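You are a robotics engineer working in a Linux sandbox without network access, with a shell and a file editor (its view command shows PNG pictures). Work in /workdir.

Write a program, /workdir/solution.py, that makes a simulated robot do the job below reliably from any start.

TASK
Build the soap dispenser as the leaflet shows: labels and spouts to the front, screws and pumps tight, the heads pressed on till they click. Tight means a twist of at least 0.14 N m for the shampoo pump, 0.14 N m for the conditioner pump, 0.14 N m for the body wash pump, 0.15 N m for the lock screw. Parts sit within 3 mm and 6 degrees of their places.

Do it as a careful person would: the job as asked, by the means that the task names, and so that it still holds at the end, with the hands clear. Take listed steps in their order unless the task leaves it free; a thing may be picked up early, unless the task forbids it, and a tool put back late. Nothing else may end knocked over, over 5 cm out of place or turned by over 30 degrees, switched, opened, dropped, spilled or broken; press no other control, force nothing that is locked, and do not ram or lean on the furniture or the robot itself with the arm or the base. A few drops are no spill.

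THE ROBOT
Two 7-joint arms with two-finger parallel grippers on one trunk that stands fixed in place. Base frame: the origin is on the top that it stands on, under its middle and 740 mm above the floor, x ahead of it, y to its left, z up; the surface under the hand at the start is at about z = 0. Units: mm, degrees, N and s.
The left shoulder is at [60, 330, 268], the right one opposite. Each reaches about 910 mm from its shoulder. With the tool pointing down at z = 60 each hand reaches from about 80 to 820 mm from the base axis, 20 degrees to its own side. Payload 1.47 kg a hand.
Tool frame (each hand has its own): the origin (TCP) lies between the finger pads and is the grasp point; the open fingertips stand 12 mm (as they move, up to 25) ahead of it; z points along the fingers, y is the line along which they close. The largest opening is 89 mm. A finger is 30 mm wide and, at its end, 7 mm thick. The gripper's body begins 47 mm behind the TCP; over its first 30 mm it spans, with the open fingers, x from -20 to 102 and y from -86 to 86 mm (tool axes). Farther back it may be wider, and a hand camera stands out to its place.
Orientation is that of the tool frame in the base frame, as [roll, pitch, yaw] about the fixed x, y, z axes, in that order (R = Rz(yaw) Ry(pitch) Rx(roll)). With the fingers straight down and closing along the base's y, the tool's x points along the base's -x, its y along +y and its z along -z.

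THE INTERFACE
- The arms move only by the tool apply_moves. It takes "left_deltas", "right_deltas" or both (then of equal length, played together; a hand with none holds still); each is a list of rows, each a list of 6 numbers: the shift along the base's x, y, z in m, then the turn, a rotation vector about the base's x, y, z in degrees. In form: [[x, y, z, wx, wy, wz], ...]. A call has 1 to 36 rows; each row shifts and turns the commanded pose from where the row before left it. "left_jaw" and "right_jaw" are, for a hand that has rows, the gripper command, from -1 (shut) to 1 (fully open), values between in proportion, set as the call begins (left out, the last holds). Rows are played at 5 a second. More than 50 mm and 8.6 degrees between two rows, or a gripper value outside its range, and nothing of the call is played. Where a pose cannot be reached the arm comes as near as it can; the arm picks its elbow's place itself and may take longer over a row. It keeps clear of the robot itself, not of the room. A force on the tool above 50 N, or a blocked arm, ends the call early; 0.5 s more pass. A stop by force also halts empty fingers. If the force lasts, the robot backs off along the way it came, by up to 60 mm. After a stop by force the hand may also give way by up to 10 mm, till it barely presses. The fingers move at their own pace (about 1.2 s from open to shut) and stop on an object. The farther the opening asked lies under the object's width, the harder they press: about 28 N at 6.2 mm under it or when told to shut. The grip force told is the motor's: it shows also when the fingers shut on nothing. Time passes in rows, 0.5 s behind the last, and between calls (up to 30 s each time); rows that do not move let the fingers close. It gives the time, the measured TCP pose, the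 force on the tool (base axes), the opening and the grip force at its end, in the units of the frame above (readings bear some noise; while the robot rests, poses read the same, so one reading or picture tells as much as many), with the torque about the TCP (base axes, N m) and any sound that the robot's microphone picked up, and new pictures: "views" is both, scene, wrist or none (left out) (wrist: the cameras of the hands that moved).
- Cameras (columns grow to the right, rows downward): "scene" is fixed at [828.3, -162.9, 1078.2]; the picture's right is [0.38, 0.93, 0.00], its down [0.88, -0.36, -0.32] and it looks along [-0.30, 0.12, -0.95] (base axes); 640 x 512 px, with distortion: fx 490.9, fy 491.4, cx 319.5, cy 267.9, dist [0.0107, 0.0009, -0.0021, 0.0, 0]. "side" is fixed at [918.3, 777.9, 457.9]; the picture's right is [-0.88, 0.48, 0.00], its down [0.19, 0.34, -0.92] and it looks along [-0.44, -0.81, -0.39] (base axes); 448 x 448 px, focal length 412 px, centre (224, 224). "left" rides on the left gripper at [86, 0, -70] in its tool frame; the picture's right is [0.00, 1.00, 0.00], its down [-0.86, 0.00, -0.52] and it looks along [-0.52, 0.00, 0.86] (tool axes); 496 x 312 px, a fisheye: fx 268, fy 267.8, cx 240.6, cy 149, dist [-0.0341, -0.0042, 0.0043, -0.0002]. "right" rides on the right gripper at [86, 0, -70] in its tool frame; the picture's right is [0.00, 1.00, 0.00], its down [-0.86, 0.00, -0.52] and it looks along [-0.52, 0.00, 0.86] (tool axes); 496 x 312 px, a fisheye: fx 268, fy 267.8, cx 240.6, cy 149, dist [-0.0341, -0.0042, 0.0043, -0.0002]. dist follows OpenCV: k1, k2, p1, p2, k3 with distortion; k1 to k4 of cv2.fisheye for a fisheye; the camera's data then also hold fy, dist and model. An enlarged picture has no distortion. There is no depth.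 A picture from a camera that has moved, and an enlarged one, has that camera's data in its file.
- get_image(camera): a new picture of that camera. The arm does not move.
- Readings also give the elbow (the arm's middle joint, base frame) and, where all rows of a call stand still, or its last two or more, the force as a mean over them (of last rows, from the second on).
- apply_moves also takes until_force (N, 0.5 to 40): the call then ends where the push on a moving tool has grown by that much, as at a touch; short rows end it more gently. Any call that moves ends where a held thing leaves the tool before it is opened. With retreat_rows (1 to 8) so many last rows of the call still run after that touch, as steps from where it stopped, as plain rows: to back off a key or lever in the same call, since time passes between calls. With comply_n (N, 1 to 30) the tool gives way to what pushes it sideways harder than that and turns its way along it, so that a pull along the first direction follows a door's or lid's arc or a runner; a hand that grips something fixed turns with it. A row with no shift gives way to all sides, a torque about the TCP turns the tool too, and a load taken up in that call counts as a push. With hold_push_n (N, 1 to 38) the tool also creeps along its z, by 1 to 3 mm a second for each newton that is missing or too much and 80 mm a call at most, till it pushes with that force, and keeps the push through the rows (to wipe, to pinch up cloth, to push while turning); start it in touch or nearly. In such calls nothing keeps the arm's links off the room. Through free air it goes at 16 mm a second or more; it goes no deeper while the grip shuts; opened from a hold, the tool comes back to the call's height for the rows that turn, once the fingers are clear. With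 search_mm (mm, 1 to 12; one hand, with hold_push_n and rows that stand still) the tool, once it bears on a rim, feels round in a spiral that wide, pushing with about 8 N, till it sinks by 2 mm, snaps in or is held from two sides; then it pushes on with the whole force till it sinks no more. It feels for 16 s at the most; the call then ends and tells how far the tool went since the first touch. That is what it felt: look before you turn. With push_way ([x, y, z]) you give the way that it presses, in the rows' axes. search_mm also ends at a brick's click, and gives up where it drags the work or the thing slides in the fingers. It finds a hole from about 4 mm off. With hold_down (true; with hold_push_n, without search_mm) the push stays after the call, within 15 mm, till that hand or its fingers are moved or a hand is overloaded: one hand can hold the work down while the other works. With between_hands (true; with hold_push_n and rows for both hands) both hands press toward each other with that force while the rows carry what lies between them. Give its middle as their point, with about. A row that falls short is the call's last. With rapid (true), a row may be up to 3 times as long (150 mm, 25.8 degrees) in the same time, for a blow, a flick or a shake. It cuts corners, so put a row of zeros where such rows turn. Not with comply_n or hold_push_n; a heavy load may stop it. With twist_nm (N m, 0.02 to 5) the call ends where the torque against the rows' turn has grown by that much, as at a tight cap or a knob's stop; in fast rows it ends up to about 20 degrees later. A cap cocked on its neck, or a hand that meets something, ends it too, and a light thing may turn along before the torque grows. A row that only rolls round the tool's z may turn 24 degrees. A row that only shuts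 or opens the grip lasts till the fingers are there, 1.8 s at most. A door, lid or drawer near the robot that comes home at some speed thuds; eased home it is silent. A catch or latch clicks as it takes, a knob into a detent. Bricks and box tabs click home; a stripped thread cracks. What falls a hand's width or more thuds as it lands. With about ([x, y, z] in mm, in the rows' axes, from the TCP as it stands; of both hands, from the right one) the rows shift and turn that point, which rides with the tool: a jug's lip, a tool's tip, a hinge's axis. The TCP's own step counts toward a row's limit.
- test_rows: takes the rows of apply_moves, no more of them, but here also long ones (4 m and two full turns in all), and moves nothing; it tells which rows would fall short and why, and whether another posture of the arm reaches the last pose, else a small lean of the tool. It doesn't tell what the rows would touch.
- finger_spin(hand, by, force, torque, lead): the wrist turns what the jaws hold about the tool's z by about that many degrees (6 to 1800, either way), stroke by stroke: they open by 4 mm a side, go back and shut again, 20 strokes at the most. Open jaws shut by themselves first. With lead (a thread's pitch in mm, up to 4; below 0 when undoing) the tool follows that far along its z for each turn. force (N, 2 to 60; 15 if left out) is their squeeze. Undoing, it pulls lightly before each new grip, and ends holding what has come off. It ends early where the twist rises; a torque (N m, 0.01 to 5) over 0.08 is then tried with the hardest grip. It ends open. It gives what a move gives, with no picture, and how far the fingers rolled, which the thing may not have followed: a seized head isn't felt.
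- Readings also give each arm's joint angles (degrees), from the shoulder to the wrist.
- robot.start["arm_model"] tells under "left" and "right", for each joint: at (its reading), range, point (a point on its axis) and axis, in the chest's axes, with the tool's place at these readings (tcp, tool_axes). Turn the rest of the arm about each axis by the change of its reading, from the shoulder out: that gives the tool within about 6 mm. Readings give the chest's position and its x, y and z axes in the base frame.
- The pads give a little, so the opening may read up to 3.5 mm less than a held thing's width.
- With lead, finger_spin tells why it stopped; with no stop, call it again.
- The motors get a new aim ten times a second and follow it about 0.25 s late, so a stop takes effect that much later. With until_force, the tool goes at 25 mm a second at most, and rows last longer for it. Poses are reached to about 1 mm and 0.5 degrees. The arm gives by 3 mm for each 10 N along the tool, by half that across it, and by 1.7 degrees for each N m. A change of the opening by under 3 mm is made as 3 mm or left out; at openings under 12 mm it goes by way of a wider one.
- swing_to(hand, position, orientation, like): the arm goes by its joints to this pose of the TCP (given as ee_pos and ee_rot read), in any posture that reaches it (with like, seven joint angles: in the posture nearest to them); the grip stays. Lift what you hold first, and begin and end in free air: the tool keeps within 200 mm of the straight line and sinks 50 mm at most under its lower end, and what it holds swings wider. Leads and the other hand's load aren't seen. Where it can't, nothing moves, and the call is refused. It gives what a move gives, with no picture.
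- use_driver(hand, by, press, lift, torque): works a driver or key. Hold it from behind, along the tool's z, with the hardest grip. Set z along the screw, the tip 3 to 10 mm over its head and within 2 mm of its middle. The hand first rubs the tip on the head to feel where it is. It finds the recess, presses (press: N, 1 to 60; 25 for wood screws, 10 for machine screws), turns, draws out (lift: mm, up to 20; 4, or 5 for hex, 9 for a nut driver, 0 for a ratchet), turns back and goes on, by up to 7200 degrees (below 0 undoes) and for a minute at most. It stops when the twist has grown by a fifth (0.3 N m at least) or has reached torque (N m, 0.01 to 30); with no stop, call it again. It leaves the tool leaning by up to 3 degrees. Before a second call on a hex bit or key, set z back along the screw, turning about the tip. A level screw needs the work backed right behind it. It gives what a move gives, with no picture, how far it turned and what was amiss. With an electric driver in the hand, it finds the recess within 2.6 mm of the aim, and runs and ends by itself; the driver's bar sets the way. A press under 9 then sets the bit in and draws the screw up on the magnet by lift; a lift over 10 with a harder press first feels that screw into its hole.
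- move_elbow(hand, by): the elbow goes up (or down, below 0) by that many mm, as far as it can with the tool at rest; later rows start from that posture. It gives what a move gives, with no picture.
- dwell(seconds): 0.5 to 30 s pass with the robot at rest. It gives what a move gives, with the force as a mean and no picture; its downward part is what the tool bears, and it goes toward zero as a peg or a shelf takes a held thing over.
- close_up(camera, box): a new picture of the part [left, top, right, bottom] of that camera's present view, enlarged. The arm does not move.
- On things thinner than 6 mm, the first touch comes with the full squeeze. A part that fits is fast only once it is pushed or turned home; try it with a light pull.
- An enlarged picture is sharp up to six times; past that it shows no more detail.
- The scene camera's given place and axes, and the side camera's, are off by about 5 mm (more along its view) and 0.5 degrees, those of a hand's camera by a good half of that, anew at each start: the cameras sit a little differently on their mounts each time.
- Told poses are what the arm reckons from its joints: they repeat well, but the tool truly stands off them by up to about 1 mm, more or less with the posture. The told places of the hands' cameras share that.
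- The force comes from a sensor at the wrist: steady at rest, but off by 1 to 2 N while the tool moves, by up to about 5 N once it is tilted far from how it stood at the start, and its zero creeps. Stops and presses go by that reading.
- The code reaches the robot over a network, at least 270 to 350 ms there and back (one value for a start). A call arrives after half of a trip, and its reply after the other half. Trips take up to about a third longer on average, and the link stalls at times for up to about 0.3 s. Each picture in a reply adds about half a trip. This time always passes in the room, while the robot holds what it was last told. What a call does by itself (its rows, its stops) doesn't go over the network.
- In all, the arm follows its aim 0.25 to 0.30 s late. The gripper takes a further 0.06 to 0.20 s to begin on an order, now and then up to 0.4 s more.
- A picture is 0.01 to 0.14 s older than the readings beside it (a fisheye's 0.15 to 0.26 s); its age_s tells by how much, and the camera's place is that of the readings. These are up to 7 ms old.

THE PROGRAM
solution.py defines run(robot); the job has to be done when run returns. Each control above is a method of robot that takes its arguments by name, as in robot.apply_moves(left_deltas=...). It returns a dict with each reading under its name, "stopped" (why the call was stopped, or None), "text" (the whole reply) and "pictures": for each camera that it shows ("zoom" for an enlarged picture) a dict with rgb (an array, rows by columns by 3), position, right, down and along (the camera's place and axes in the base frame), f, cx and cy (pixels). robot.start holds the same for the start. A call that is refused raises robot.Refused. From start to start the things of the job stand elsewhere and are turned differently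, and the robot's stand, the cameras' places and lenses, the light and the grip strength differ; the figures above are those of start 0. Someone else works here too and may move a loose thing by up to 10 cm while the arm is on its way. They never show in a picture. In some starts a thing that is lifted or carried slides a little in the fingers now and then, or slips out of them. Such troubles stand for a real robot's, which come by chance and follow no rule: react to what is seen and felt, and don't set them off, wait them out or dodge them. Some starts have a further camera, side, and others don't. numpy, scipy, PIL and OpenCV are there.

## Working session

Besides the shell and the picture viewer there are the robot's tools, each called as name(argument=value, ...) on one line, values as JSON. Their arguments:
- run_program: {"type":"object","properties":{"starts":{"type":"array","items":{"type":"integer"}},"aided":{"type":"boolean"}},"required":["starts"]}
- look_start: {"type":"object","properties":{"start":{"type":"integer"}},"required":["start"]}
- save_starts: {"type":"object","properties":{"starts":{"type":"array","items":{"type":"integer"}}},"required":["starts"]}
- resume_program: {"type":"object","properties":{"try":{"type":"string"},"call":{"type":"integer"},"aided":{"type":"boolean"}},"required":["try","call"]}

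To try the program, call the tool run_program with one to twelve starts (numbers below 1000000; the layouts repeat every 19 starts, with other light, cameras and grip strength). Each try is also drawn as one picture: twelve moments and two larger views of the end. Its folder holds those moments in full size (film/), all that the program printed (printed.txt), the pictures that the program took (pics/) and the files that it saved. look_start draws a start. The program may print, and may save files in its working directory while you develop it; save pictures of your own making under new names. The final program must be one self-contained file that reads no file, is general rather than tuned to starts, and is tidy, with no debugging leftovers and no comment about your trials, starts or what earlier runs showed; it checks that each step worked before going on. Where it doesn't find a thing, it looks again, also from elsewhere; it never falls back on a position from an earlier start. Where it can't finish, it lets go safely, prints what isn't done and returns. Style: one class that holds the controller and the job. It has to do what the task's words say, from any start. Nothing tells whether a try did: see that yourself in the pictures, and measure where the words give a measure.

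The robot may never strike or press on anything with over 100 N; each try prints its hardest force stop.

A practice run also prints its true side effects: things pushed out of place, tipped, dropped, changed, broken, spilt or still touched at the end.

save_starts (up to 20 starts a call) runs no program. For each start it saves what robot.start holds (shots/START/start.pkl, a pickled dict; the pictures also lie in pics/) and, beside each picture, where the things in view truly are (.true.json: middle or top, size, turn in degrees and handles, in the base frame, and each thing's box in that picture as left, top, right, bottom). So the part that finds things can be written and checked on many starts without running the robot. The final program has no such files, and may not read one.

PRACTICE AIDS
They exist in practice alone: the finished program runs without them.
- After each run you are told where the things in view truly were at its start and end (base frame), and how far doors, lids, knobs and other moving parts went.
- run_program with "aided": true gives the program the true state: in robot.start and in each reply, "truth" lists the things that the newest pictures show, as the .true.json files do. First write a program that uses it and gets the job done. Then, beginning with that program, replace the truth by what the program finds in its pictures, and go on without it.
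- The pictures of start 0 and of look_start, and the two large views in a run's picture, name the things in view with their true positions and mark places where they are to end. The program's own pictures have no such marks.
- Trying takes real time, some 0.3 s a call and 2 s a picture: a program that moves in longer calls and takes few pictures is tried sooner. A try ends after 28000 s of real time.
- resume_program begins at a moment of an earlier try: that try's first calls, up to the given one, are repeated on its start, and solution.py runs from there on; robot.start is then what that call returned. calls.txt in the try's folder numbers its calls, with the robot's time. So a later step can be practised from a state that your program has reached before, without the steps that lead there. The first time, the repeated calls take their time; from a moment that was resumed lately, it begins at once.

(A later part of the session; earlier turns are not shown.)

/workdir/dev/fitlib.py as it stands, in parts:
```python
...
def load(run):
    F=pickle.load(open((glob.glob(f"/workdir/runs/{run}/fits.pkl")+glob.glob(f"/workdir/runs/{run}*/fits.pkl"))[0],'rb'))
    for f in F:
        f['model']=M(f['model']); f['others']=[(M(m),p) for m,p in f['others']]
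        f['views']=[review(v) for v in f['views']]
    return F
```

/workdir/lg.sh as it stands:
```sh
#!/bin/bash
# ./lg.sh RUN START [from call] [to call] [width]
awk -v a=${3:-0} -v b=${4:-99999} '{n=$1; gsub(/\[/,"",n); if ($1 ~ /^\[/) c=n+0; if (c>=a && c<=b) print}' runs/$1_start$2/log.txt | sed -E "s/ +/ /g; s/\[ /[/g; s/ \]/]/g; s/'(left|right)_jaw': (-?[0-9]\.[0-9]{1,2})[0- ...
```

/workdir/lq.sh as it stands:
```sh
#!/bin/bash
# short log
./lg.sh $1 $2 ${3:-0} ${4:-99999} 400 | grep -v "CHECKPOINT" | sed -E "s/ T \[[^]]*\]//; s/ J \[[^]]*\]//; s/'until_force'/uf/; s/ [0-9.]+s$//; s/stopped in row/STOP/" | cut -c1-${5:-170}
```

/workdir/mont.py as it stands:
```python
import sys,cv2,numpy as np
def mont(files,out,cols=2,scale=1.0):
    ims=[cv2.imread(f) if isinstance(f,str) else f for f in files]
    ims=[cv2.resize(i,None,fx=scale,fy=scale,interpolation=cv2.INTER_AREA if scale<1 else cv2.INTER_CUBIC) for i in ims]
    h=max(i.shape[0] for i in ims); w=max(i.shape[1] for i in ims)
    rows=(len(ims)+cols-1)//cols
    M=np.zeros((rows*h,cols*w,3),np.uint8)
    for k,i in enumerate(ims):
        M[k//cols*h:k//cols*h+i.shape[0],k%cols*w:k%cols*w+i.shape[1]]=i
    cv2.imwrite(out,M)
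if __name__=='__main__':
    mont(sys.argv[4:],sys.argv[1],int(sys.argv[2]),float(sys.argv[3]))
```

```bash
cd /workdir; python3 mont.py /tmp/m1.png 3 1.0 runs/016_start103/fit058.jpg runs/016_start103/fit060.jpg runs/016_start113/fit060.jpg runs/016_start113/fit062.jpg runs/016_start109/fit059.jpg runs/016_start109/fit061.jpg; ./lq.sh 016 98 218 232 260; grep -E "^\[(229|230) " runs/016_start98/log.txt | cut -c1-420
```

```text
218 inspect [557.34 -29.92 4.07 -149.99 82.] 0.78
218 fit55 inspect [567.63 -23.97 2.4 -149.99 82.] d [0.16 -2.21 1.15 -9.91 0. 1.39] score 0.83
218 PLAN second screw right w9.8 take 4.3 lean 52 wound -1 cost 1.9 
219 l 20 t598 [330.8 540.9 330.9] y38 l0.2 F [0.3 -0.8 -0.4] gap 19.7 0.1 
220 r move_elbow {'by': 100} t599 [330.6 -540.1 330.6] y-38 l0.3 F [-0.4 -0.3 -0.2] gap 49.7 0.0 
221 r 21 {jaw -0.55} t605 [541.9 -38.8 60.7] y30 l52.0 F [-0.1 -0.5 -0.5] gap 19.7 0.0 
222 fit56 second screw [568.55 -25.24 2.4 -150.14 82.] d [-0.02 1.56 -0.16 0.15 0. -0.02] score 0.85
223 r 2 t607 [541.6 -40.5 43.2] y30 l51.9 F [-0.3 0.2 -0.4] gap 19.7 0.1 
224 r 4 {uf: 6} t609 [541.5 -40.7 29.6] y30 l51.8 F [-0.6 -0.1 -0.2] gap 19.7 0.2 
225 r 4 {uf: 3} t610 [541.6 -40.8 28.] y30 l51.8 F [-0.3 -0.1 0.1] gap 19.7 0.1 STOP 4 ( 
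226 r 3 {jaw -1.0} t613 [541.5 -40.8 28.] y30 l51.8 F [-0.3 -0.1 -0.2] gap 9.7 27.9 
227 TRUE screw [([557.0, -31.0, 24.0], 82)]
227 r 4 {uf: 7} t614 [541.5 -40.9 48.] y30 l51.8 F [-0.5 0.1 -0.4] gap 9.7 27.9 
228 r move_elbow {'by': 100} t616 [541.1 -41. 48.1] y30 l51.9 F [-0.3 0.1 -0.2] gap 9.7 27.6 
229 TRUE screw [([391.0, 49.0, 178.0], 21)]
229 r 25 t622 [393. 59.5 206.5] y82 l9.0 F [-0.6 -0.4 -0.4] gap 9.7 27.7 {'right hand out of reach, approached as far as the arm can': 'row 18 (row 18: joint 6 at its end (1 is at the shoulder); short by 11.0 mm and 5.0 degrees)'}
230 TRUE screw [([390.0, 49.0, 178.0], 21)]
230 r 6 t623 [391.6 60.4 206.3] y82 l9.5 F [-0.4 -0.5 -0.4] gap 9.7 28.2 {'right hand out of reach, approached as far as the arm can': 'row 1 (row 1: joint 5, 6 at its end (1 is at the shoulder); short by 14.0 mm and 6.0 degrees)'}
230 FAILED the second screw the right hand does not reach [342. 93. 190.]
232 TRUE screw [([389.0, 48.0, 183.0], 21)]
232 r 5 t624 [390.5 59. 211.3] y82 l9.6 F [-0.2 -0.1 -0.3] gap 9.7 28.2 {'right hand out of reach, approached as far as the arm can': 'row 2 (row 2: joint 5, 6 at its end (1 is at the shoulder); short by 5.0 mm and 0.0 degrees)'}
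[229 2475]       TRUE screw [([391.0, 49.0, 178.0], 21)]
[229 2475]     r 25  t622 [393.   59.5 206.5] y82 l9.0 F [-0.6 -0.4 -0.4] T [ 0.05 -0.09  0.01] gap 9.7 27.7 J [-121, -58, 153, 37, -163, -95, 141]  {'right hand out of reach, approached as far as the arm can': 'row 18 (row 18: joint 6 at its end (1 is at the shoulder); short by 11.0 mm and 5.0 degrees)'}
[230 2480]       TRUE screw [([390.0, 49.0, 178.0], 21)]
[230 2480]     r 6  t623 [391.6  60.4 206.3] y82 l9.5 F [-0.4 -0.5 -0.4] T [ 0.06 -0.05  0.  ] gap 9.7 28.2 J [-124, -58, 165, 36, -173, -95, 145]  {'right hand out of reach, approached as far as the arm can': 'row 1 (row 1: joint 5, 6 at its end (1 is at the shoulder); short by 14.0 mm and 6.0 degrees)'}
[230 2480] FAILED the second screw the right hand does not reach [342.  93. 190.]
```

View /tmp/m1.png

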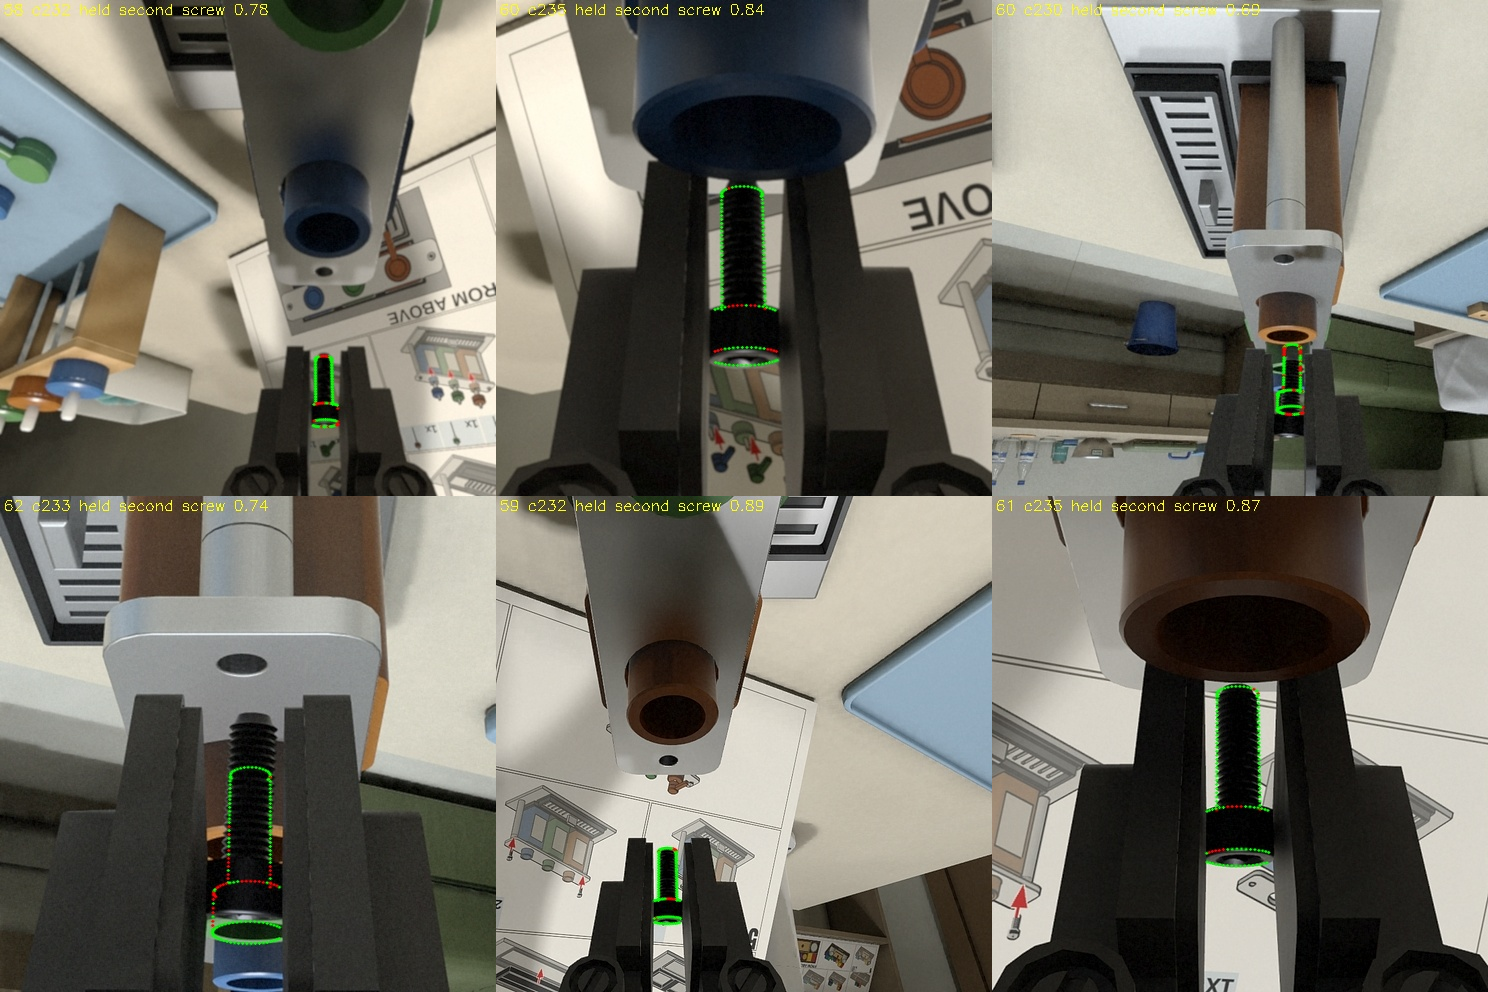

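```bash
cd /workdir; grep -E "^\[(21[7-9]|22[0-9]|23[0-9]|24[6-9]|25[0-9]|26[0-3]) " runs/016_start98/log.txt | grep " J " | sed -E 's/ F \[[^]]*\]//; s/ T \[[^]]*\]//; s/\{.until_force.*\} t/t/; s/ +/ /g' | cut -c1-150; for s in 103 109 110 113; do echo == $s; grep -E " l(2[5-9]|[3-6][0-9])\.[0-9] " runs/016_start$s/log.txt | sed -E 's/ F \[[^]]*\]//; s/ T \[[^]]*\]//; s/\{.until_force.*\} t/t/; s/ +/ /g' | cut -c1-130 | awk 'NR%9==1' | head -6; done
```

```text
[217 2347] l 18 t586 [565.8 -25.7 75.1] y24 l0.2 gap 19.7 0.1 J [36, 38, -1, 89, 1, 53, 59] 
[219 2385] l 20 t598 [330.8 540.9 330.9] y38 l0.2 gap 19.7 0.1 J [6, -33, -33, 125, -17, 84, 17] 
[220 2390] r move_elbow {'hand': 'right', 'by': 100} t599 [ 330.6 -540.1 330.6] y-38 l0.3 gap 49.7 0.0 J [-17, -28, -16, 125, -7, 82, 7] 
[221 2407] r 21 {'right_jaw': -0.550561797752809} t605 [541.9 -38.8 60.7] y30 l52.0 gap 19.7 0.0 J [-112, -43, 137, 138, -19, -48, 38] 
[223 2414] r 2 t607 [541.6 -40.5 43.2] y30 l51.9 gap 19.7 0.1 J [-113, -46, 138, 138, -18, -50, 38] 
[224 2418] r 4 t609 [541.5 -40.7 29.6] y30 l51.8 gap 19.7 0.2 J [-113, -49, 139, 136, -16, -52, 38] 
[225 2422] r 4 t610 [541.6 -40.8 28. ] y30 l51.8 gap 19.7 0.1 J [-113, -50, 139, 136, -16, -52, 38] stopped in row 4 ( 
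[226 2429] r 3 {'right_jaw': -1.0} t613 [541.5 -40.8 28. ] y30 l51.8 gap 9.7 27.9 J [-113, -50, 139, 136, -16, -52, 38] 
[227 2437] r 4 t614 [541.5 -40.9 48. ] y30 l51.8 gap 9.7 27.9 J [-112, -46, 137, 138, -18, -50, 38] 
[228 2444] r move_elbow {'hand': 'right', 'by': 100} t616 [541.1 -41. 48.1] y30 l51.9 gap 9.7 27.6 J [-131, -38, 160, 139, -6, -47, 15] 
[229 2475] r 25 t622 [393. 59.5 206.5] y82 l9.0 gap 9.7 27.7 J [-121, -58, 153, 37, -163, -95, 141] {'right hand out of reach, approached as far as th
[230 2480] r 6 t623 [391.6 60.4 206.3] y82 l9.5 gap 9.7 28.2 J [-124, -58, 165, 36, -173, -95, 145] {'right hand out of reach, approached as far as th
[232 2489] r 5 t624 [390.5 59. 211.3] y82 l9.6 gap 9.7 28.2 J [-124, -57, 164, 36, -172, -95, 145] {'right hand out of reach, approached as far as the
[233 2513] r 19 t629 [ 329. -539.1 329.9] y-38 l0.4 gap 9.7 27.6 J [-145, -26, 82, 99, -154, -85, 151] 
[237 2683] r move_elbow {'hand': 'right', 'by': 100} t662 [ 329.5 -538.7 329.9] y-38 l0.3 gap 9.7 27.7 J [-144, -14, 93, 98, -166, -81, 165] 
[238 2707] r 25 t667 [340.2 -7.6 212.5] y77 l25.3 gap 9.7 27.5 J [-113, -46, 154, 64, -175, -94, 147] {'right hand out of reach, approached as far as 
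[239 2711] r 5 t668 [339.6 -6.7 212.4] y77 l25.3 gap 9.7 28.4 J [-113, -46, 154, 64, -175, -95, 147] {'right hand out of reach, approached as far as t
[246 2955] r move_elbow {'hand': 'right', 'by': 100} t708 [ 331.1 -539.5 330.7] y-38 l0.2 gap 9.7 27.8 J [-146, -13, 96, 97, -167, -82, 165] 
[247 2988] r 25 t713 [340.1 -8.1 211.7] y77 l25.5 gap 9.7 28.0 J [-114, -47, 155, 64, -175, -95, 147] {'right hand out of reach, approached as far as 
[248 2993] r 5 t714 [339.3 -6.9 211.6] y78 l25.5 gap 9.7 27.8 J [-113, -47, 155, 64, -175, -95, 147] {'right hand out of reach, approached as far as t
[250 3002] r 5 t716 [339.2 -7. 212.7] y78 l25.5 gap 9.7 28.2 J [-113, -47, 155, 64, -175, -95, 147] {'right hand out of reach, approached as far as th
[251 3027] r 22 t720 [518.9 -36. 173.2] y35 l42.6 gap 9.7 27.9 J [-152, -10, 172, 124, -112, -11, 102] {'right hand out of reach, approached as far as
[252 3033] r 5 t721 [519.7 -36.4 170.8] y35 l42.5 gap 9.7 27.7 J [-154, -10, 174, 124, -112, -10, 102] {'right hand out of reach, approached as far as
[253 3045] r 5 t723 [519.2 -36.4 196.2] y35 l42.6 gap 9.7 27.8 J [-121, -11, 142, 119, -125, -17, 120] 
[254 3063] r 8 t726 [541.4 -40.1 67.9] y30 l51.8 gap 9.7 28.1 J [-98, -55, 118, 137, -30, -53, 60] 
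[256 3085] r 4 t731 [540.9 -39.8 35.8] y30 l51.8 gap 9.7 28.1 J [-100, -61, 122, 135, -25, -56, 59] {'the right upper arm leant on something, up to 10
[257 3104] r 13 t734 [541.3 -40.2 27.8] y30 l52.1 gap 9.7 27.3 J [-101, -62, 123, 134, -23, -57, 59] stopped in row 13 {'the right upper arm leant on 
[258 3111] r 3 {'right_jaw': -0.550561797752809} t736 [541.5 -39.9 28. ] y30 l52.1 gap 19.7 0.1 J [-101, -62, 123, 134, -23, -57, 59] {'the right uppe
[259 3115] r 4 t737 [541.3 -41.1 72.4] y30 l52.1 gap 19.7 0.1 J [-98, -54, 118, 137, -30, -53, 59] {'the right upper arm leant on something, up to 17 
[260 3119] r move_elbow {'hand': 'right', 'by': 100} t739 [541.8 -40.3 72.6] y30 l52.1 gap 19.7 0.0 J [-124, -34, 152, 140, -11, -45, 21] 
[261 3130] r 19 t744 [ 330.1 -539.8 329.8] y-38 l0.3 gap 19.7 0.1 J [-104, 41, 107, 100, 142, -93, -137] 
== 103
[223 2510] l 11 {'left_jaw': -0.550561797752809} t628 [536.6 322. 66.4] y58 l51.8 gap 20.3 0.1 J [81, 39, -66, 137, -46, 23, 125] 
[234 2641] l 3 t651 [409.2 84.9 160.4] y-35 l28.6 gap 9.6 27.7 J [44, 19, -10, 103, 2, 87, -3] 
[244 2742] l 3 t668 [408.2 85.2 157.5] y-35 l28.5 gap 9.6 28.1 J [44, 19, -10, 103, 2, 86, -2] 
[253 2830] l 9 t683 [407.5 86.5 155.3] y-36 l28.6 gap 9.6 28.0 J [43, 19, -9, 104, 2, 86, -2] stopped in row 5 ( 
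[262 2968] l 4 t698 [407.2 86.9 157.3] y-35 l28.5 gap 9.6 27.8 J [43, 19, -9, 104, 2, 86, -2] 
== 109
[190 2042] l 17 {'left_jaw': -0.3707865168539326} t535 [534.2 313.7 70.3] y270 l30.3 gap 28.1 0.1 J [32, 21, -20, 121, -30, 50, -5
[229 2499] r 4 t657 [ 332.8 -185.8 47.1] y121 l51.7 gap 9.6 28.0 J [-76, 45, 71, 147, 0, 48, -121] 
[241 2662] r move_elbow {'hand': 'right', 'by': 100} t684 [341. -56.5 194.9] y29 l30.2 gap 19.7 0.1 J [-95, -17, 131, 107, 15, 93,
== 110
[204 2154] r 32 {'right_jaw': -0.550561797752809} t581 [585.6 7.8 61.7] y121 l51.8 gap 19.6 0.0 J [16, 53, 1, 75, 50, 76, -128] 
[216 2242] r 3 t604 [439.2 -41.5 159.5] y55 l29.8 gap 9.6 28.2 J [52, 30, -14, 89, -2, 91, -17] 
[447 6838] l 5 t1711 [523.5 85. 240.2] y-59 l29.8 gap 69.9 0.3 J [28, 36, 9, 64, -17, 107, -23] 
== 113
[221 2546] l 25 {'left_jaw': -0.550561797752809} t642 [582.3 26.6 62.4] y269 l45.2 gap 20.5 0.1 J [-40, 70, 68, 110, -33, 28, -61]
[232 2657] l 3 t665 [ 430.4 -178. 171. ] y211 l28.5 gap 9.6 27.4 J [43, 39, 30, 79, -48, 78, -65] 
```

```bash
cd /workdir; cat dev/mock.py; cat mk.sh; python3 - <<'E'
import pickle
s=pickle.load(open('shots/0/start.pkl','rb'))
print(s['arm_model']['right'])
E
```

```text
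exec(open('/workdir/dev/s3.py').read().split("if __name__")[0])
LY={2:(-5,-124,0),18:(1,-126,180),8:(-3,-91,180),14:(29,-91,15),15:(-23,-99,85),3:(30,-159,120)}
def true_screws(s,A):
    out=[]
    for x in truth(s)['lock screw']:
        if x['tilt']>45:
            a=LY[s]; out.append(A@flat(a[0],a[1],4 if a[1]>-140 else 0,a[2])@LYING["screw"])
        else: out.append(shift(*x['centre'][:2],4))
    if len(out)<2: out.append(A@shift(-2,-108,4))
    return out
class Refused(Exception): pass
class Mock:
    Refused=Refused
    def __init__(self,s):
        self.start=pickle.load(open(f'/workdir/shots/{s}/start.pkl','rb')); self.st=dict(self.start); self.t=0; self.calls=0; self.pics=0; self.low=(99,)
        self.T={}
        for h in SIDES:
            p=shift(*self.st[h+'_ee_pos']); p[:3,:3]=Rotation.from_euler('xyz',self.st[h+'_ee_rot'],degrees=True).as_matrix(); self.T[h]=p
        self.j7={h:self.st[h+'_joint angles'][6] for h in SIDES}; self.maxj=0; self.far=0
    def reply(self,stopped=None):
        r=dict(self.st); self.calls+=1
        for h,p in self.T.items():
            r[h+'_ee_pos']=p[:3,3].tolist(); r[h+'_ee_rot']=Rotation.from_matrix(p[:3,:3]).as_euler('xyz',degrees=True).tolist()
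            r[h+'_joint angles']=[0]*6+[self.j7[h]]; r[h+'_elbow']=shoulder(h)+[0,0,200]
        r['stopped']=stopped; r['t']=self.t; return r
    def apply_moves(self,**a):
        for h in SIDES:
            if h+'_deltas' in a:
                rows=np.array(a[h+'_deltas']); assert len(rows)<=36; self.t+=len(rows)*.2+.9
                assert np.linalg.norm(rows[:,:3],axis=1).max()<=.05 and np.linalg.norm(rows[:,3:],axis=1).max()<=8.6,rows
                if h+'_jaw' in a:
                    g=44.5*(a[h+'_jaw']+1); self.st[h+'_finger_gap']=g if g>1 else self.b.lasthold.width; self.st[h+'_gripper_force']=0 if g>1 else 28
                b=self.b; skip=b.touching
                R=relief(b.world(skip),0); gp=surface(gripper(round(self.st[h+'_finger_gap'])))
                if a.get('until_force',0)>=18: rows=rows[:3]
                ab=self.T[h][:3,3]+a['about'] if 'about' in a else None
                for r in rows:
                    p=self.T[h]; c=p[:3,3] if ab is None else ab; q=shift(*(c+1000*r[:3]))@turn(*r[3:])@shift(*-c)@p
                    self.j7[h]+=SIDES[h]*wrap(wrist_turn(h,q)-wrist_turn(h,p)); self.T[h]=q; self.maxj=max(self.maxj,abs(self.j7[h]))
                    if 'until_force' in a: self.t+=max(0,np.linalg.norm(r[:3])*1000/25-.2)
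                    self.low=min(self.low,(round(headroom(R,apply(q,gp)).min(),1),b.what,self.calls))
                    d=np.linalg.norm(arm_line(h,q)[0]-shoulder(h))
                    if d>642: print('   stretch',round(d),b.what,q[:3,3].round())
                    self.far=max(self.far,d)
        r=self.reply('twist' if 'twist_nm' in a or a.get('until_force',0)>=18 else None)
        if a.get('until_force',0)>=28: r['heard']='snap'
        return r
    def finger_spin(self,hand,by,lead,**a):
        self.T[hand]=shift(z=-3*lead)@self.T[hand]; self.t+=65; return self.reply('the torque asked' if lead<.3 or lead>2 else None)
    def move_elbow(self,**a): return self.reply()
def fit(views,model,pose,*a,**k): return pose,np.float64(.9)
def refine(views,model,pose,*a,**k): return pose
def agreement(*a,**k): return .9
def dark_spots(views,area,near,others,tint): return np.array([apply(p,[0,0,12]) for p in B.TS if p[2,3]<50]+[[500,300,17.]])
def fit_screw(views,spot,others):
    p=min(B.TS,key=lambda p:apart(p@shift(z=12),spot)); return p,np.float64(.8 if apart(p@shift(z=12),spot)<16 else .2)
def shows_label(view,pose): return not differ(pose,B.TP[B.touching],5,10)
def colour_share(*a): return 1.
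def in_sight(view,points,others=()): return np.ones(len(points),bool)
def search(views,part,area,tint,keep):
    n=[k for k in PARTS if PARTS[k].model==part.model and PARTS[k].colour==part.colour][0]; p=B.TP[n]
    return [p@inv(part.posture)] if upright(p)==upright(part.posture) else [shift(1,1)]
class MB(Builder):
    touching=None; what=''; drops={}
    def look(self,*a,**k): self.robot.pics+=1; self.robot.t+=.6; return {}
    def survey(self):
        self.overview(); self.places.update(self.TP)
        for hand in SIDES:
            stand=self.places['stand']
            for spin,height in((-115,175),(-40,215),(40,165),(115,190)): self.look_from(hand,bearing(hand,stand)+spin,40,height,STAND,stand,10)
    def find(self,views,name,part,area):
        Builder.find(self,views,name,part,area); p=self.TP[name]
        return p,np.float64(.8 if upright(p)==upright(part.posture) else .3)
    def face_front(self,name): self.touching=name; Builder.face_front(self,name)
    def take(self,name,*a):
        self.touching=name; Builder.take(self,name,*a)
        if name in SCREWS: self.TS=[p for p in self.TS if apart(p,self.load.origin)>5]
        if name in self.drops:
            self.TP[name]=self.drops.pop(name)(self,name); self.robot.st[self.load.hand+'_finger_gap']=0.; self.rise(self.load.hand,10)
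    def set_down(self,place):
        name=self.load.name; Builder.set_down(self,place); self.TP[name]=place
        if name in SCREWS: self.TS.append(place)
    def tighten(self,name,*a): self.touching=name; Builder.tighten(self,name,*a)
    def peck(self,hand,goal,spot,lift):
        r=Builder.peck(self,hand,goal,spot,lift); return r+12 if spot[1]==5.5 else r+8*('head' in self.load.name)
    def attempt(self,st,lost): self.what=st.what; return Builder.attempt(self,st,lost)
    def shove(self,name): self.touching=name; self.pre=self.places[name]; Builder.shove(self,name)
    def note(self,w,*a):
        if w=='shove':
            cost,hand,gap,st,en=a
            if cost<np.inf: d=en[:3,3]-st[:3,3]; d*=1-4/np.linalg.norm(d); self.TS=[shift(*d)@p if apart(p,self.pre)<3 else p for p in self.TS]; self.plans.append(f'SHOVE{hand[0]}{180-lean_of(st):.0f}g{gap}d{np.linalg.norm(d):.0f}/{cost:.1f}')
        if w=='plan':
            name,(hand,hold),take,cost,start,goal,aside=a; self.lasthold=hold
            tool=start@hold.pose
            self.plans.append(f"{''.join(x[0] for x in name.split()) if ' ' in name else name[:2]}:{hand[0]}{180-lean_of(tool):.0f}/{take:.1f}+{cost:.1f}"+('*' if aside else '')+(f'@{goal[:2,3].round()}w{hold.width}' if aside else ''))
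rng=np.random.default_rng(int(os.environ.get('SEED',0)))
def fallen(b,name):
    R=relief(b.world(name),2)
    while True:
        x,y=b.places['stand'][:2,3]+rng.uniform(-1,1,2)*(150,330); z=4*b.on_tray((x,y,0)); p=flat(x,y,z,rng.uniform(0,360))@LYING[kind_of(name)]
        if x>b.places['stand'][0,3]-110 and ground(R,apply(p,surface(model_of(name)))).max()<=z+.5: b.plans.append(f'DROP{x:.0f},{y:.0f},{heading(p[:,2]):.0f}/9'); return p
if __name__=='__main__':
  for s in map(int,sys.argv[1:]):
    t=time.time(); r=Mock(s); B=b=MB(r); r.b=b; b.drops={n:fallen for n in os.environ.get('DROP','').split(',') if n}; b.plans=[]; b.TP=true_places(s); b.TS=true_screws(s,b.TP['pump tray'])
    import io,contextlib; o=io.StringIO()
    with contextlib.redirect_stdout(o): b.build()
    L=list(dict.fromkeys(l[:90] for l in o.getvalue().split('\n') if l and 'is built' not in l)); print(s,*L[:3],f't{r.t:.0f} calls{r.calls} pics{r.pics} j7 {r.maxj:.0f} far{r.far:.0f} low {r.low[0]:.1f} {r.low[1][4:]}',f'',' '.join(p for p in b.plans[6:] if 'SHOVE' in p or sum(map(float,p.split('/')[1].split('*')[0].split('+')))>3),flush=True)
#!/bin/bash
cd /workdir; export OMP_NUM_THREADS=1; (timeout 550 python3 dev/mock.py 0 2 3 6 8 9 10 11 12 13 > /tmp/o0 2>&1 & timeout 550 python3 dev/mock.py 1 4 5 7 14 15 16 17 18 > /tmp/o1 2>&1; wait); sort -n /tmp/o0 /tmp/o1 | cut -c1-260
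{'at': [82.91, -22.65, -49.57, 118.2, -17.41, 77.33, -140.48], 'range': [[-175.0, 175.0], [-116.0, 118.0], [-175.0, 175.0], [-3.0, 181.0], [-175.0, 175.0], [-95.0, 178.0], [-175.0, 175.0]], 'point': [[60.0, -330.0, 0.0], [60.0, -330.0, 0.0], [46.1, -442.0, 270.4], [89.6, -415.7, 283.6], [374.7, -210.7, 281.8], [374.7, -210.7, 281.8], [433.6, -162.1, 185.0]], 'axis': [[0.0, 0.0, 1.0], [-0.9924, 0.1234, 0.0], [-0.0475, -0.3821, 0.9229], [-0.5569, 0.7771, 0.2931], [0.7533, 0.6212, -0.216], [-0.6361, 0.7716, 0.001], [0.002, 0.0029, -1.0]], 'slides': [False, False, False, False, False, False, False], 'tcp': [433.9, -161.7, 35.2], 'tool_axes': [[-1.0, 0.0004, -0.002], [0.0004, 1.0, 0.0029], [0.002, 0.0029, -1.0]]}
```

```bash
cd /workdir; sed -n '/^def dark_spots/,/^def colour_share/p' src/d_search.py; cat dev/moved.py | head -20; grep -h -E "^\[[0-9]+ [0-9]+\] inspect" runs/016_start{113,109,110}/log.txt | awk '{$1="";$2="";$3=""; printf "%s;", $0} END{print ""}' | sed -E 's/ +/ /g; s/\.[0-9]+ / /g' | cut -c1-3000
```

```text
def dark_spots(views, area, near, others, tint):
    """The places of small dark things in the open; clear ones and those close to near come first."""
    image, places, seen = overhead(views, 17, area, 1.0)
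    light = np.log(image.mean(2) + 10)
    dark = cv2.morphologyEx(light, cv2.MORPH_BLACKHAT, cv2.getStructuringElement(cv2.MORPH_ELLIPSE, (21, 21)))
    grey = np.exp(-((chroma(image) - np.float32(tint)) ** 2).sum(2) / 0.5 ** 2)
    dark = cv2.GaussianBlur(dark * grey, (0, 0), 3.0) * seen
    peaks = (dark == cv2.dilate(dark, np.ones((13, 13)))) & (dark > 0.1)
    ranks = dark[peaks] / (1 + (np.linalg.norm(places[peaks] - near, axis=1) / 70) ** 2)
    spots = places[peaks][np.argsort(-ranks)]
    spots = spots[ground(relief(others, 10), spots) < 100]
    return spots[np.any([in_sight(view, spots, others) for view in views], 0)]


def darkness(view, point):
    """How much darker than their surroundings the narrow things near a point show, from 0 to 1."""
    size = 2 * round(7 / grain(view, point)) + 1
    light = np.log(view["image"].max(2) + 4)
    return np.clip(cv2.morphologyEx(light, cv2.MORPH_BLACKHAT, np.ones((size, size))) / 0.8, 0, 1)


def silhouette(view, dark, pose, others, shifts):
    """For level shifts of a screw's pose: how much darker it shows than a narrow band round it."""
    eye = apply(inv(pose), view["pose"][:3, 3])
    across = np.array([-eye[1], eye[0], 0]) / np.linalg.norm(eye[:2])
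    spots = np.array([side * across + [0, 0, z] for z in np.arange(-5.25, 30, 1.5) for side in np.arange(-7.2, 7.3, 1.2)])
    behind = spots + 0.3 * (spots - eye)
    inner, rim, outer = (hidden(grown(SCREW, by), behind, eye) for by in (0, 0.9, 2.4))
    points = apply(pose, spots)
    weights = in_sight(view, apply(pose, spots + 0.03 * (eye - spots)), others) * inner / inner.sum()
    weights = weights - in_sight(view, points) * (outer & ~rim) / (outer & ~rim).sum()
    used = weights != 0
    return sample(dark, project(view, points[used] + shifts[:, None])) @ weights[used] if used.any() else np.zeros(len(shifts))


def fit_screw(views, spot, others):
    """The pose of a screw that stands or lies near a spot on the floor, and how well the views bear it out."""
    darks = [darkness(view, spot[:3, 3]) for view in views]

    def darkest(start, offsets):
        shifts = np.array([(x, y, 0.0) for x, y in product(offsets, repeat=2)])
        scores = np.mean([silhouette(view, dark, start, others, shifts) for view, dark in zip(views, darks)], 0)
        return shift(*shifts[scores.argmax()]) @ start, scores.max()

    def edges(start, span, spin):
        pivot = shift(*apply(start, [0, 0, 12]))
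        return fit(views, SCREW, start, (span, span, 0, 0, 0, spin * (not upright(start))), others, 1.2, pivot)

    starts = [spot] + [spot @ turn(z=yaw) @ LYING["screw"] for yaw in range(0, 360, 10)]
    rough = sorted((darkest(start, np.arange(-14, 14.1)) for start in starts), key=lambda each: -each[1])
    fits = [edges(pose, 3, 8) for pose, _ in rough[:8]] + [edges(start, 8.5, 15) for start in starts[::3]]
    return best_of((pose, np.cbrt(score ** 2 * darkest(pose, [0])[1])) for pose, score in fits)


def colour_share(views, part, pose, tint):
import re,sys,glob,json,numpy as np
NAME={'drip pan':'pan','drip grid':'grid','bottle yoke':'yoke','hex key':'key'}
for a,b in(('shampoo','orange'),('conditioner','green'),('body wash','blue')):
    NAME[a+' flask']=b+' flask'; NAME[a+' pump']=b+' pump'; NAME[a+' pump head']=b+' head'
for d in sorted(sum([glob.glob(f'runs/{r}_start*') for r in sys.argv[1:]],[])):
    cur=None; last={}; out=[]
    for l in open(d+'/log.txt'):
        m=re.search(r'PLAN (.*) (left|right) w',l)
        if m: cur=m[1]
        m=re.match(r'\[(\d+) \d+\] +TRUE (.*?) (\[.*\]) (\S+) tilt (\d+)',l)
        if m:
            n=NAME.get(m[2],m[2]); c=np.array(json.loads(m[3]))
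            if n!=cur and (n not in last or np.linalg.norm(c-last[n])>4): out.append(f'{m[1]}:{n}{c.astype(int).tolist()}y{m[4][:-2]}t{m[5]}(cur {cur})')
            last[n]=c
    print(d[5:],' '.join(out)[:700])
 [656 214 8 100 82. ] 0.69; [636 256 16. 0. 0. ] 0.74; [636 255 16. 0. 0. ] 0.72; [658 170 8 91 82. ] 0.72; [658 170 8 91 82. ] 0.72; [581 10 4 89 82. ] 0.82; [647 231 8 -89 82. ] 0.35; [658 218 16. 0. 0. ] 0.35; [648 211 8 89 82. ] 0.35; [638 208 16. 0. 0. ] 0.11; [639 256 16. 0. 0. ] 0.23; [646 235 8 96 82. ] 0.34; [651 228 8 68 82. ] 0.31; [637 275 16. 0. 0. ] 0.36; [647 208 8 90 82. ] 0.34; [631 223 8 -88 82. ] -0.0; [638 208 16. 0. 0. ] 0.19; [632 261 8 -65 82. ] 0.15; [648 212 8 -98 82. ] 0.31; [646 227 8 -89 82. ] 0.34; [637 258 16. 0. 0. ] 0.22; [516 294 8 104 82. ] 0.69; [532 262 16. 0. 0. ] 0.72; [532 262 16. 0. 0. ] 0.68; [511 248 8 79 82. ] 0.77; [511 248 8 79 82. ] 0.72; [ 323 -169 4 -59 82. ] 0.78; [544 253 8 50 82. ] 0.38; [541 287 8 -87 82. ] 0.33; [525 271 8 -78 82. ] -0.0; [542 277 8 96 82. ] 0.38; [541 260 8 88 82. ] 0.34; [646 299 4 -0 82. ] 0.34; [547 257 8 51 82. ] 0.37; [544. 271 8 78 82. ] 0.37; [526 271 8 -98 82. ] -0.0; [542 297 8 89 82. ] 0.32; [541 276 8 90 82. ] 0.36; [538 270 8 -36 82. ] 0.21; [541 264 8 -87 82. ] 0.35; [549 358 8 -72 82. ] 0.31; [ 535 311 8 -109 82. ] 0.25; [546 256 8 51 82. ] 0.38; [542 257 8 -88 82. ] 0.35; [530 257 16. 0. 0. ] 0.15; [541 290 8 90 82. ] 0.32; [541 261 8 -89 82. ] 0.32; [648 298 4 6 82. ] 0.32; [543 258 8 70 82. ] 0.36; [544 272 8 78 82. ] 0.36; [527 265 8 -98 82. ] -0.0; [541 281 8 90 82. ] 0.37; [541 278 8 89 82. ] 0.38; [535 257 16. 0. 0. ] 0.08; [549 359 8 -70 82. ] 0.33; [533 305 16. 0. 0. ] 0.24; [541 256 8 -87 82. ] 0.3; [653 252. 16. 0. 0. ] 0.74; [647 185 8 176 82. ] 0.72; [653 252 16. 0.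 0. ] 0.74; [647 185 8 176 82. ] 0.74; [574 23 4 -59 82. ] 0.72; [726 257 12. 0. 0. ] 0.28; [727 257 12. 0. 0. ] 0.28; [659 208 16. 0. 0. ] 0.24; [665 206 8 -81 82. ] 0.34; [656 253 16. 0. 0. ] 0.19; [726 257 12. 0. 0. ] 0.28; [726 265 12. 0. 0. ] 0.32; [659 205 16. 0. 0. ] 0.17; [664 206 8 -85 82. ] 0.39; [655 250 16. 0. 0. ] 0.25; [663 217 8 -88 82. ] 0.39; [664 205 8 97 82. ] 0.25; [671 294 8 89 82. ] 0.29; [677 216 8 107 82. ] 0.33; [ 648 227 8 -177 82. ] 0.28; [725 257 12. 0. 0. ] 0.29; [726 265 12. 0. 0. ] 0.32; [733 254 4 81 82. ] 0.27; [657 206 16. 0. 0. ] 0.25; [665 205 8 -80 82. ] 0.32; [725 257 12. 0. 0. ] 0.31; [726 264 12. 0. 0. ] 0.32; [650 212 8 -59 82. ] 0.3; [664 206 8 -86 82. ] 0.39; [649 245 8 62 82. ] 0.23; [664 200 8 96 82. ] 0.25; [663 223 8 90 82. ] 0.35; [675 209 16. 0. 0. ] 0.34; [649 340 8 98 82. ] 0.46;
```

```bash
cd /workdir; for s in 96 106 95 107; do echo "== $s"; grep -E "STEP|FAILED|PLAN|DROP|examined|slid|find (orange|green|blue) flask|TRUE .*flask" runs/016_start$s/log.txt | awk '/STEP the orange flask/{p=1} /STEP the yoke/{p=0} p' | sed -E 's/^\[([0-9]+) [0-9]+\] +/\1 /; s/ +/ /g; s/\.0,/,/g; s/\.0\]/]/g; s/(orange|green|blue) flask/\1/g; s/\.[0-9][0-9] / /g; s/the //g' | awk '/TRUE/{last=$0; next} {if(last)printf "%s | ",substr(last,1,60); last=""; printf "%s | ", substr($0,1,85)}' | cut -c1-3300; echo; done 2>&1 | head -4
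```

```text
== 96
67 STEP orange t206 | 70 PLAN orange left w46 take 0.0 lean 0 wound -33 cost 0.0  | 80 TRUE shampoo flask [469, 262, 128] 101.0 tilt 30 | 80 DROP orange [475 231 74 101 30. ] | 81 TRUE shampoo flask [419, 310, 27] 18.0 tilt 90 | 82 FAILED orange orange slipped out of fingers | 88 find green [ 397 -392 4. 0 0. ] [0 0 0 0.48] | 88 find blue [ 397 -307 4. 0 0. ] [0 0 0 0.42] | 88 find orange [392. 313 4. 75 0. ] [0 0 0 0.27] | 88 find orange [391 300 4. -1 0. ] [0 0 0 0.31] | 88 find orange [441 247 31 -71 94.63] [0 0.4 0 0.25] | 99 find orange [418 256 4. 32 0. ] [0 0.2 0 0.14] | 99 find orange [417.8 256 4. 32.2 0. ] [0 0 0 0.11] | 99 find orange [410 222 31 -34 94.59] [0 0 0 0.31] | 99 FAILED orange orange is not to be found | 104 find green [ 397 -392 4. 1 0. ] [0 0 0.5 0.47] | 104 find blue [ 397 -307 4. 0 0. ] [0 0 0 0.41] | 104 find orange [438 347 4. -2 0. ] [0 0 0 0.27] | 104 find orange [438.4 347 4. -1.3 0. ] [0 0 0 0.31] | 104 find orange [441 247 30 -72 94.36] [0 0 0 0.31] | 116 find orange [418 256 4. 32 0. ] [0 0 0 0.16] | 116 find orange [418 256 4. 32 0. ] [0 0 0 0.16] | 116 find orange [409 224 20 145 83.51] [0 0 0 0.3 ] | 116 FAILED orange orange is not to be found | 118 STEP green t402 | 121 PLAN green right w46 take 0.6 lean 0 wound 99 cost 0.2  | 129 TRUE conditioner flask [439, -30, 129] 102.0 tilt 30 | 129 DROP green [432 2 74 102 30. ] | 130 TRUE conditioner flask [434, -68, 28] -159.0 tilt 90 | 131 FAILED green green slipped out of fingers | 137 find orange [391 313 4. 77 0. ] [0 0 0 0.26] | 137 find orange [391 300 4. -2 0. ] [0 0 0 0.32] | 137 find orange [410 430 21 -91 84.3 ] [0 0 0 0.24] | 137 find blue [ 397 -307 4. -0 0. ] [0 0 0 0.44] | 137 find green [451.5 -82.2 0. 16 0. ] [0 0 0 0.17] | 137 find green [450 -81 0. 19 0.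 ] [0 0 0 0.2 ] | 137 find green [408 -8 23 109 90.44] [0 0 0 0.49] | 141 examined [410 -8 25 16 88.92] 0.65 | 141 fit16 examined [410 -8 25 15 88.69] d [-2 2 1 -0 -1.7 0. ] score 0.61 | 141 PLAN green left w46 take 0.3 lean 14 wound -21 cost 47.0 ASIDE [375 17 22.9 -90.  | 151 TRUE conditioner flask [376, -47, 64] -134.0 tilt 91 | 152 slid green [-2 0 0 0 0.6 0.07] 0.6639039857198359 0.8724634994321795 | 155 TRUE conditioner flask [375, -47, 23] -90.0 tilt 90 | 161 examined [375 15 25 80 92.47] 0.54 | 161 fit19 examined [375 15 25 90 92.39] d [-2 -0.3 2 -0 2 -0.01] score 0.51 | 161 PLAN green right w46 take 2.7 lean 40 wound 50 cost 24.5 ASIDE [375 -35 0. 180. 0 | 172 TRUE conditioner flask [376, -35, 102] -1.0 tilt 3 | 173 slid green [ 3 0 -1.2 0 -2 -0.03] 0.7025401777544513 0.8780216545790664 | 176 TRUE conditioner flask [379, -34, 63] -1.0 tilt 0 | 184 PLAN green right w46 take 0.0 lean 0 wound -43 cost 0.2  | 192 TRUE conditioner flask [474, -4, 112] 111.0 tilt 0 | 193 slid green [-0 0 -5 0 0 -0.03] 0.5316950530843594 0.7817611037982536 | 200 TRUE conditioner flask [474, -3, 73] 111.0 tilt 0 | 202 STEP blue t645 | 204 PLAN blue right w46 take 0.3 lean 0 wound 86 cost 0.1  | 214 TRUE body wash flask [443, -167, 129] -25.0 tilt 30 | 214 DROP blue [ 415 -153 74 -25 30. ] | 215 TRUE body wash flask [504, -141, 28] -83.0 tilt 90 | 216 FAILED blue blue slipped out of fingers | 222 find orange [392 313 4. 75.7 0. ] [0 0 0 0.3 ] | 222 find orange [391.1 300 4. -2 0. ] [0 0 0 0.31] | 222 find oran

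== 106
```

```bash
cd /workdir; for f in runs/01[2-6]_start*/log.txt; do python3 - $f <<'E'
import sys,re
L=open(sys.argv[1]).read().split('\n')
last=-99
for i,l in enumerate(L):
    if 'DROP' in l: last=i
    if ('FAILED' in l and 'slipped' in l or 'held thing left' in l and 'TEXT' in l) and i-last>6:
        last=i
        ctx=[x for x in L[max(0,i-14):i+3] if 'TRUE' in x][-2:]
        mv=[x for x in L[max(0,i-6):i] if ' gap ' in x][-1:]
        print(sys.argv[1][5:-8],'|',' | '.join(re.sub(r'^\[(\d+) \d+\] +',r'\1 ',x)[:70] for x in ctx+mv))
E
done; python3 dev/moved.py 016 | cut -c1-330
```

```text
012_start26 | 48 TRUE drip grid [547.0, 261.0, 16.0] 86.0 tilt 0 | 48 l 6  t182 [548.  261.   58.5] y266 l0.3 F [ 0.6 -0.4 -0.3] T [0.06 
013_start43 | 51 l 4  t182 [541.9 253.8  61.7] y265 l0.4 F [-0.1  0.  -0.1] T [-0.01
014_start59 | 393 TRUE screw [([459.0, 352.0, 23.0], 94)] | 394 TRUE screw [([457.0, 354.0, 19.0], 99)] | 393 l 23  t1191 [577.8 259.2 167.7] y263 l12.3 F [-0.4 -0.2  0.2] T [ 
014_start72 | 442 TRUE bottle yoke [430.0, -417.0, 14.0] 125.0 tilt 1 | 443 TRUE bottle yoke [430.0, -417.0, 13.0] 125.0 tilt 4 | 442 r 15  t1040 [ 397.7 -381.9  276.4] y-37 l0.3 F [0.  1.  0.4] T [-0
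015_start85 | 32 TRUE drip pan [626.0, -264.0, 31.0] 92.0 tilt 0 | 33 TRUE drip pan [628.0, -215.0, 15.0] 71.0 tilt 5 | 33 r 22  t144 [ 600.9 -166.6  171.7] y57 l0.3 F [0.1 0.2 0.2] T [-0.03
015_start85 | 90 TRUE drip grid [597.0, 315.0, 36.0] 93.0 tilt 0 | 91 TRUE drip grid [595.0, 314.0, 16.0] 93.0 tilt 0 | 91 l 15  t327 [592.8 268.3 177.4] y-76 l0.3 F [-0.1  0.2 -0.7] T [-0.0
015_start86 | 50 TRUE drip grid [578.0, 171.0, 36.0] 90.0 tilt 0 | 51 TRUE drip grid [579.0, 170.0, 16.0] 90.0 tilt 0 | 51 l 14  t188 [570.3 134.  181.4] y-89 l0.4 F [-0.2  0.2 -0.2] T [-0.0
015_start93 | 77 TRUE shampoo flask [641.0, -118.0, 35.0] -32.0 tilt 88 | 78 TRUE shampoo flask [640.0, -120.0, 34.0] -28.0 tilt 84 | 77 l 27  t255 [534.2  34.6 231.4] y14 l0.2 F [ 1.  -0.3 -0.5] T [0.04 
016_start96 | 81 TRUE conditioner pump head [485.0, 195.0, 13.0] 110.0 tilt 0 | 81 TRUE body wash pump head [527.0, 318.0, 13.0] 85.0 tilt 0 | 82 l 3  t247 [466.9 273.7 180. ] y-79 l29.8 F [ 0.7 -0.7 -0.4] T [ 0.0
016_start101 165:key[643, 384, 60]y87t2(cur first screw)
016_start103 64:pan[504, 82, 17]y-36t0(cur grid) 69:pan[503, 81, 21]y-35t11(cur grid) 227:orange pump[382, 354, 80]y90t0(cur second screw) 227:blue pump[382, 298, 80]y90t0(cur second screw) 227:green pump[382, 410, 80]y90t0(cur second screw)
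016_start105 
016_start106 134:blue flask[434, -267, 67]y106t0(cur orange flask)
016_start107 350:dispenser stand[528, 7, 58]y-34t0(cur second screw)
016_start109 41:dispenser stand[424, -34, 58]y29t0(cur pan) 192:orange pump[320, 264, 81]y90t0(cur first screw) 192:blue pump[320, 208, 81]y90t0(cur first screw) 192:green pump[320, 320, 81]y90t0(cur first screw) 192:orange head[412, 298, 13]y90t0(cur first screw) 192:green head[412, 178, 13]y90t0(cur first screw) 192:blue head[
016_start110 229:dispenser stand[524, -105, 58]y145t0(cur second screw)
016_start113 61:pan[576, -151, 21]y-148t13(cur grid) 183:orange pump[426, 203, 81]y93t0(cur first screw) 183:orange head[516, 242, 13]y93t0(cur first screw) 183:green head[522, 122, 13]y93t0(cur first screw) 183:blue head[519, 182, 13]y93t0(cur first screw) 184:key[634, 303, 60]y93t0(cur first screw)
016_start95 363:dispenser stand[497, 10, 58]y102t0(cur first screw)
016_start96 63:pan[522, 16, 21]y111t10(cur grid) 64:pan[523, 16, 17]y111t0(cur grid) 81:green pump[393, 358, 82]y88t5(cur orange flask) 81:orange head[488, 335, 13]y90t0(cur orange flask) 81:green head[485, 195, 13]y110t0(cur orange flask) 81:blue head[527, 318, 13]y85t0(cur orange flask)
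016_start97 62:pan[500, -32, 24]y-158t21(cur grid) 64:pan[501, -34, 17]y-158t0(cur grid)
016_start98 
```

```bash
cd /workdir; for d in runs/016_start*; do echo -n "${d#runs/016_}: "; grep -E "dipped|short (pan|grid|yoke|.*flask)|FAILED the (drip|yoke)" $d/log.txt | sed -E 's/^\[[0-9]+ [0-9]+\] //; s/dipped (.)[a-z]* (-?1) /\1dip /; s/short (orange|green|blue) flask/F/; s/short (.)[a-z]*/\U\1/; s/\[ *[-0-9. ]*\]//; s/ +/ /g; s/FAILED the drip pan the//' | tr '\n' ';' | sed -E 's/(P [0-9.]+;){6,}/P.../g'; echo; done; ./lq.sh 016 97 56 66 150
```

```text
start101: P -0.0;gdip 0 0.2;G 1.7;F -0.7;F -0.1;F 0.1;ydip 0 0.1;Y 0.5;
start103: P 0.3;gdip 0 0.7;gdip -1.3 -0.3;G 0.5;F -0.2;F 5.8;F -0.7;F 1.8;ydip 0 -0.1;Y 0.4;
start105: P 0.6;gdip 0 0.7;G -0.6;F 0.8;F -0.9;F -1.1;ydip 0 0.7;Y -0.5;
start106: P... pan does not go into its place;P 1.4;gdip 0 0.2;G -0.0;
start107: P -0.3;gdip 0 0.4;G -0.2;F -1.3;F -0.7;F -0.2;ydip 0 -0.4;Y 0.2;
start109: P -0.5;gdip 0 0.4;G -0.3;F -0.5;F -0.6;F 0.9;ydip 0 0.6;Y 0.0;
start110: P -0.7;gdip 0 0.0;G 1.1;F -0.4;F -0.3;F -0.2;ydip 0 -0.3;Y -0.3;
start113: P 0.2;gdip 0 -0.0;G 0.6;F 0.1;F -0.8;F -0.8;ydip 0 -0.1;Y -0.1;
start95:  pan is not where it should be;P 0.3;gdip 0 0.9;G -0.0;F -0.3;F 0.5;F -0.2;ydip 0 0.7;Y 0.6;
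start96: P -0.4;gdip 0 0.3;G 0.4;F 0.7;FAILED the yoke there is no way to grip the yoke;FAILED the yoke there is no way to grip the yoke;FAILED the yoke there is no way to grip the yoke;
start97: P -0.2;gdip 0 0.2;G 0.8;F -0.8;F -0.1;F -0.3;ydip 0 0.1;ydip -1.3 0.8;Y 0.5;
start98: P 0.4;gdip 0 1.3;G 0.5;F -0.4;F 0.1;F -1.3;ydip 0 0.6;Y 0.9;
56 TRUE drip grid [500.0, -33.0, 39.0] -158.0 tilt 0
56 l 3 {uf: 4.0} t191 [499.3 -33.4 64.6] y22 l0.3 F [0.3 -0.2 -1.2] gap 8.0 27.7 
57 moved 0.9
57 fit9 held grid [499.6 -33.74 27.83 21.56 0.25] d [0.07 -0.51 0.03 -0.08 0.16 -0.24] score 0.71
57 fit10 stand [486.81 -2.36 0. 21.58 0.] d [-0.4 0.03 0. 0. 0. -0.07] score 0.84
58 TRUE drip grid [498.0, -35.0, 47.0] -159.0 tilt 13
58 l 6 t194 [496.7 -29.7 72.8] y21 l12.4 F [0. -0.5 -1.5] gap 8.0 28.5 
59 TRUE drip grid [498.0, -35.0, 39.0] -159.0 tilt 13
59 l 10 {uf: 3} t197 [497.1 -30.1 64.5] y21 l12.4 F [-0.1 0.2 -1.6] gap 8.0 27.7 
59 dipped grid 1 0 0.2
60 TRUE drip grid [502.0, -33.0, 39.0] -159.0 tilt 13
60 l 9 {uf: 2.5} t200 [501.7 -27.7 64.3] y21 l12.4 F [-0.6 -0.5 -1.8] gap 8.0 27.7 STOP 9 ( 
61 TRUE drip grid [502.0, -35.0, 34.0] -158.0 tilt 12
61 l 4 {uf: 4} t201 [499.6 -30.3 59.3] y22 l11.9 F [1. -0.2 -1.7] gap 8.0 27.7 
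62 TRUE drip grid [500.0, -29.0, 34.0] -158.0 tilt 12
62 TRUE drip pan [500.0, -32.0, 24.0] -158.0 tilt 21
62 l 9 {uf: 8} t204 [497.1 -24.1 59.9] y22 l12.0 F [1.3 -1.3 -0.9] gap 8.0 28.0 
63 TRUE drip grid [501.0, -32.0, 32.0] -158.0 tilt 1
63 TRUE drip pan [501.0, -33.0, 21.0] -158.0 tilt 11
63 l 8 {uf: 4} t206 [499.7 -32.1 57.5] y22 l0.1 F [1.7 -4.2 -0.8] gap 8.0 28.2 
64 TRUE drip grid [501.0, -33.0, 26.0] -158.0 tilt 1
64 TRUE drip pan [501.0, -34.0, 17.0] -158.0 tilt 0
64 l 7 {uf: 5} t208 [500.2 -33.6 51.6] y22 l0.1 F [1.5 -2.4 -0.4] gap 8.0 28.1 STOP 6 ( 
64 short grid [1.34 0.] 0.8
65 TRUE drip grid [501.0, -34.0, 26.0] -158.0 tilt 0
65 l 3 {jaw -0.59} t210 [500.2 -32.9 51.6] y22 l0.1 F [0.2 0. -0.5] gap 18.2 0.1 
66 l 4 t211 [499.8 -32.4 96.6] y22 l0.1 F [0. -0.2 -0.5] gap 18.2 0.1 
```

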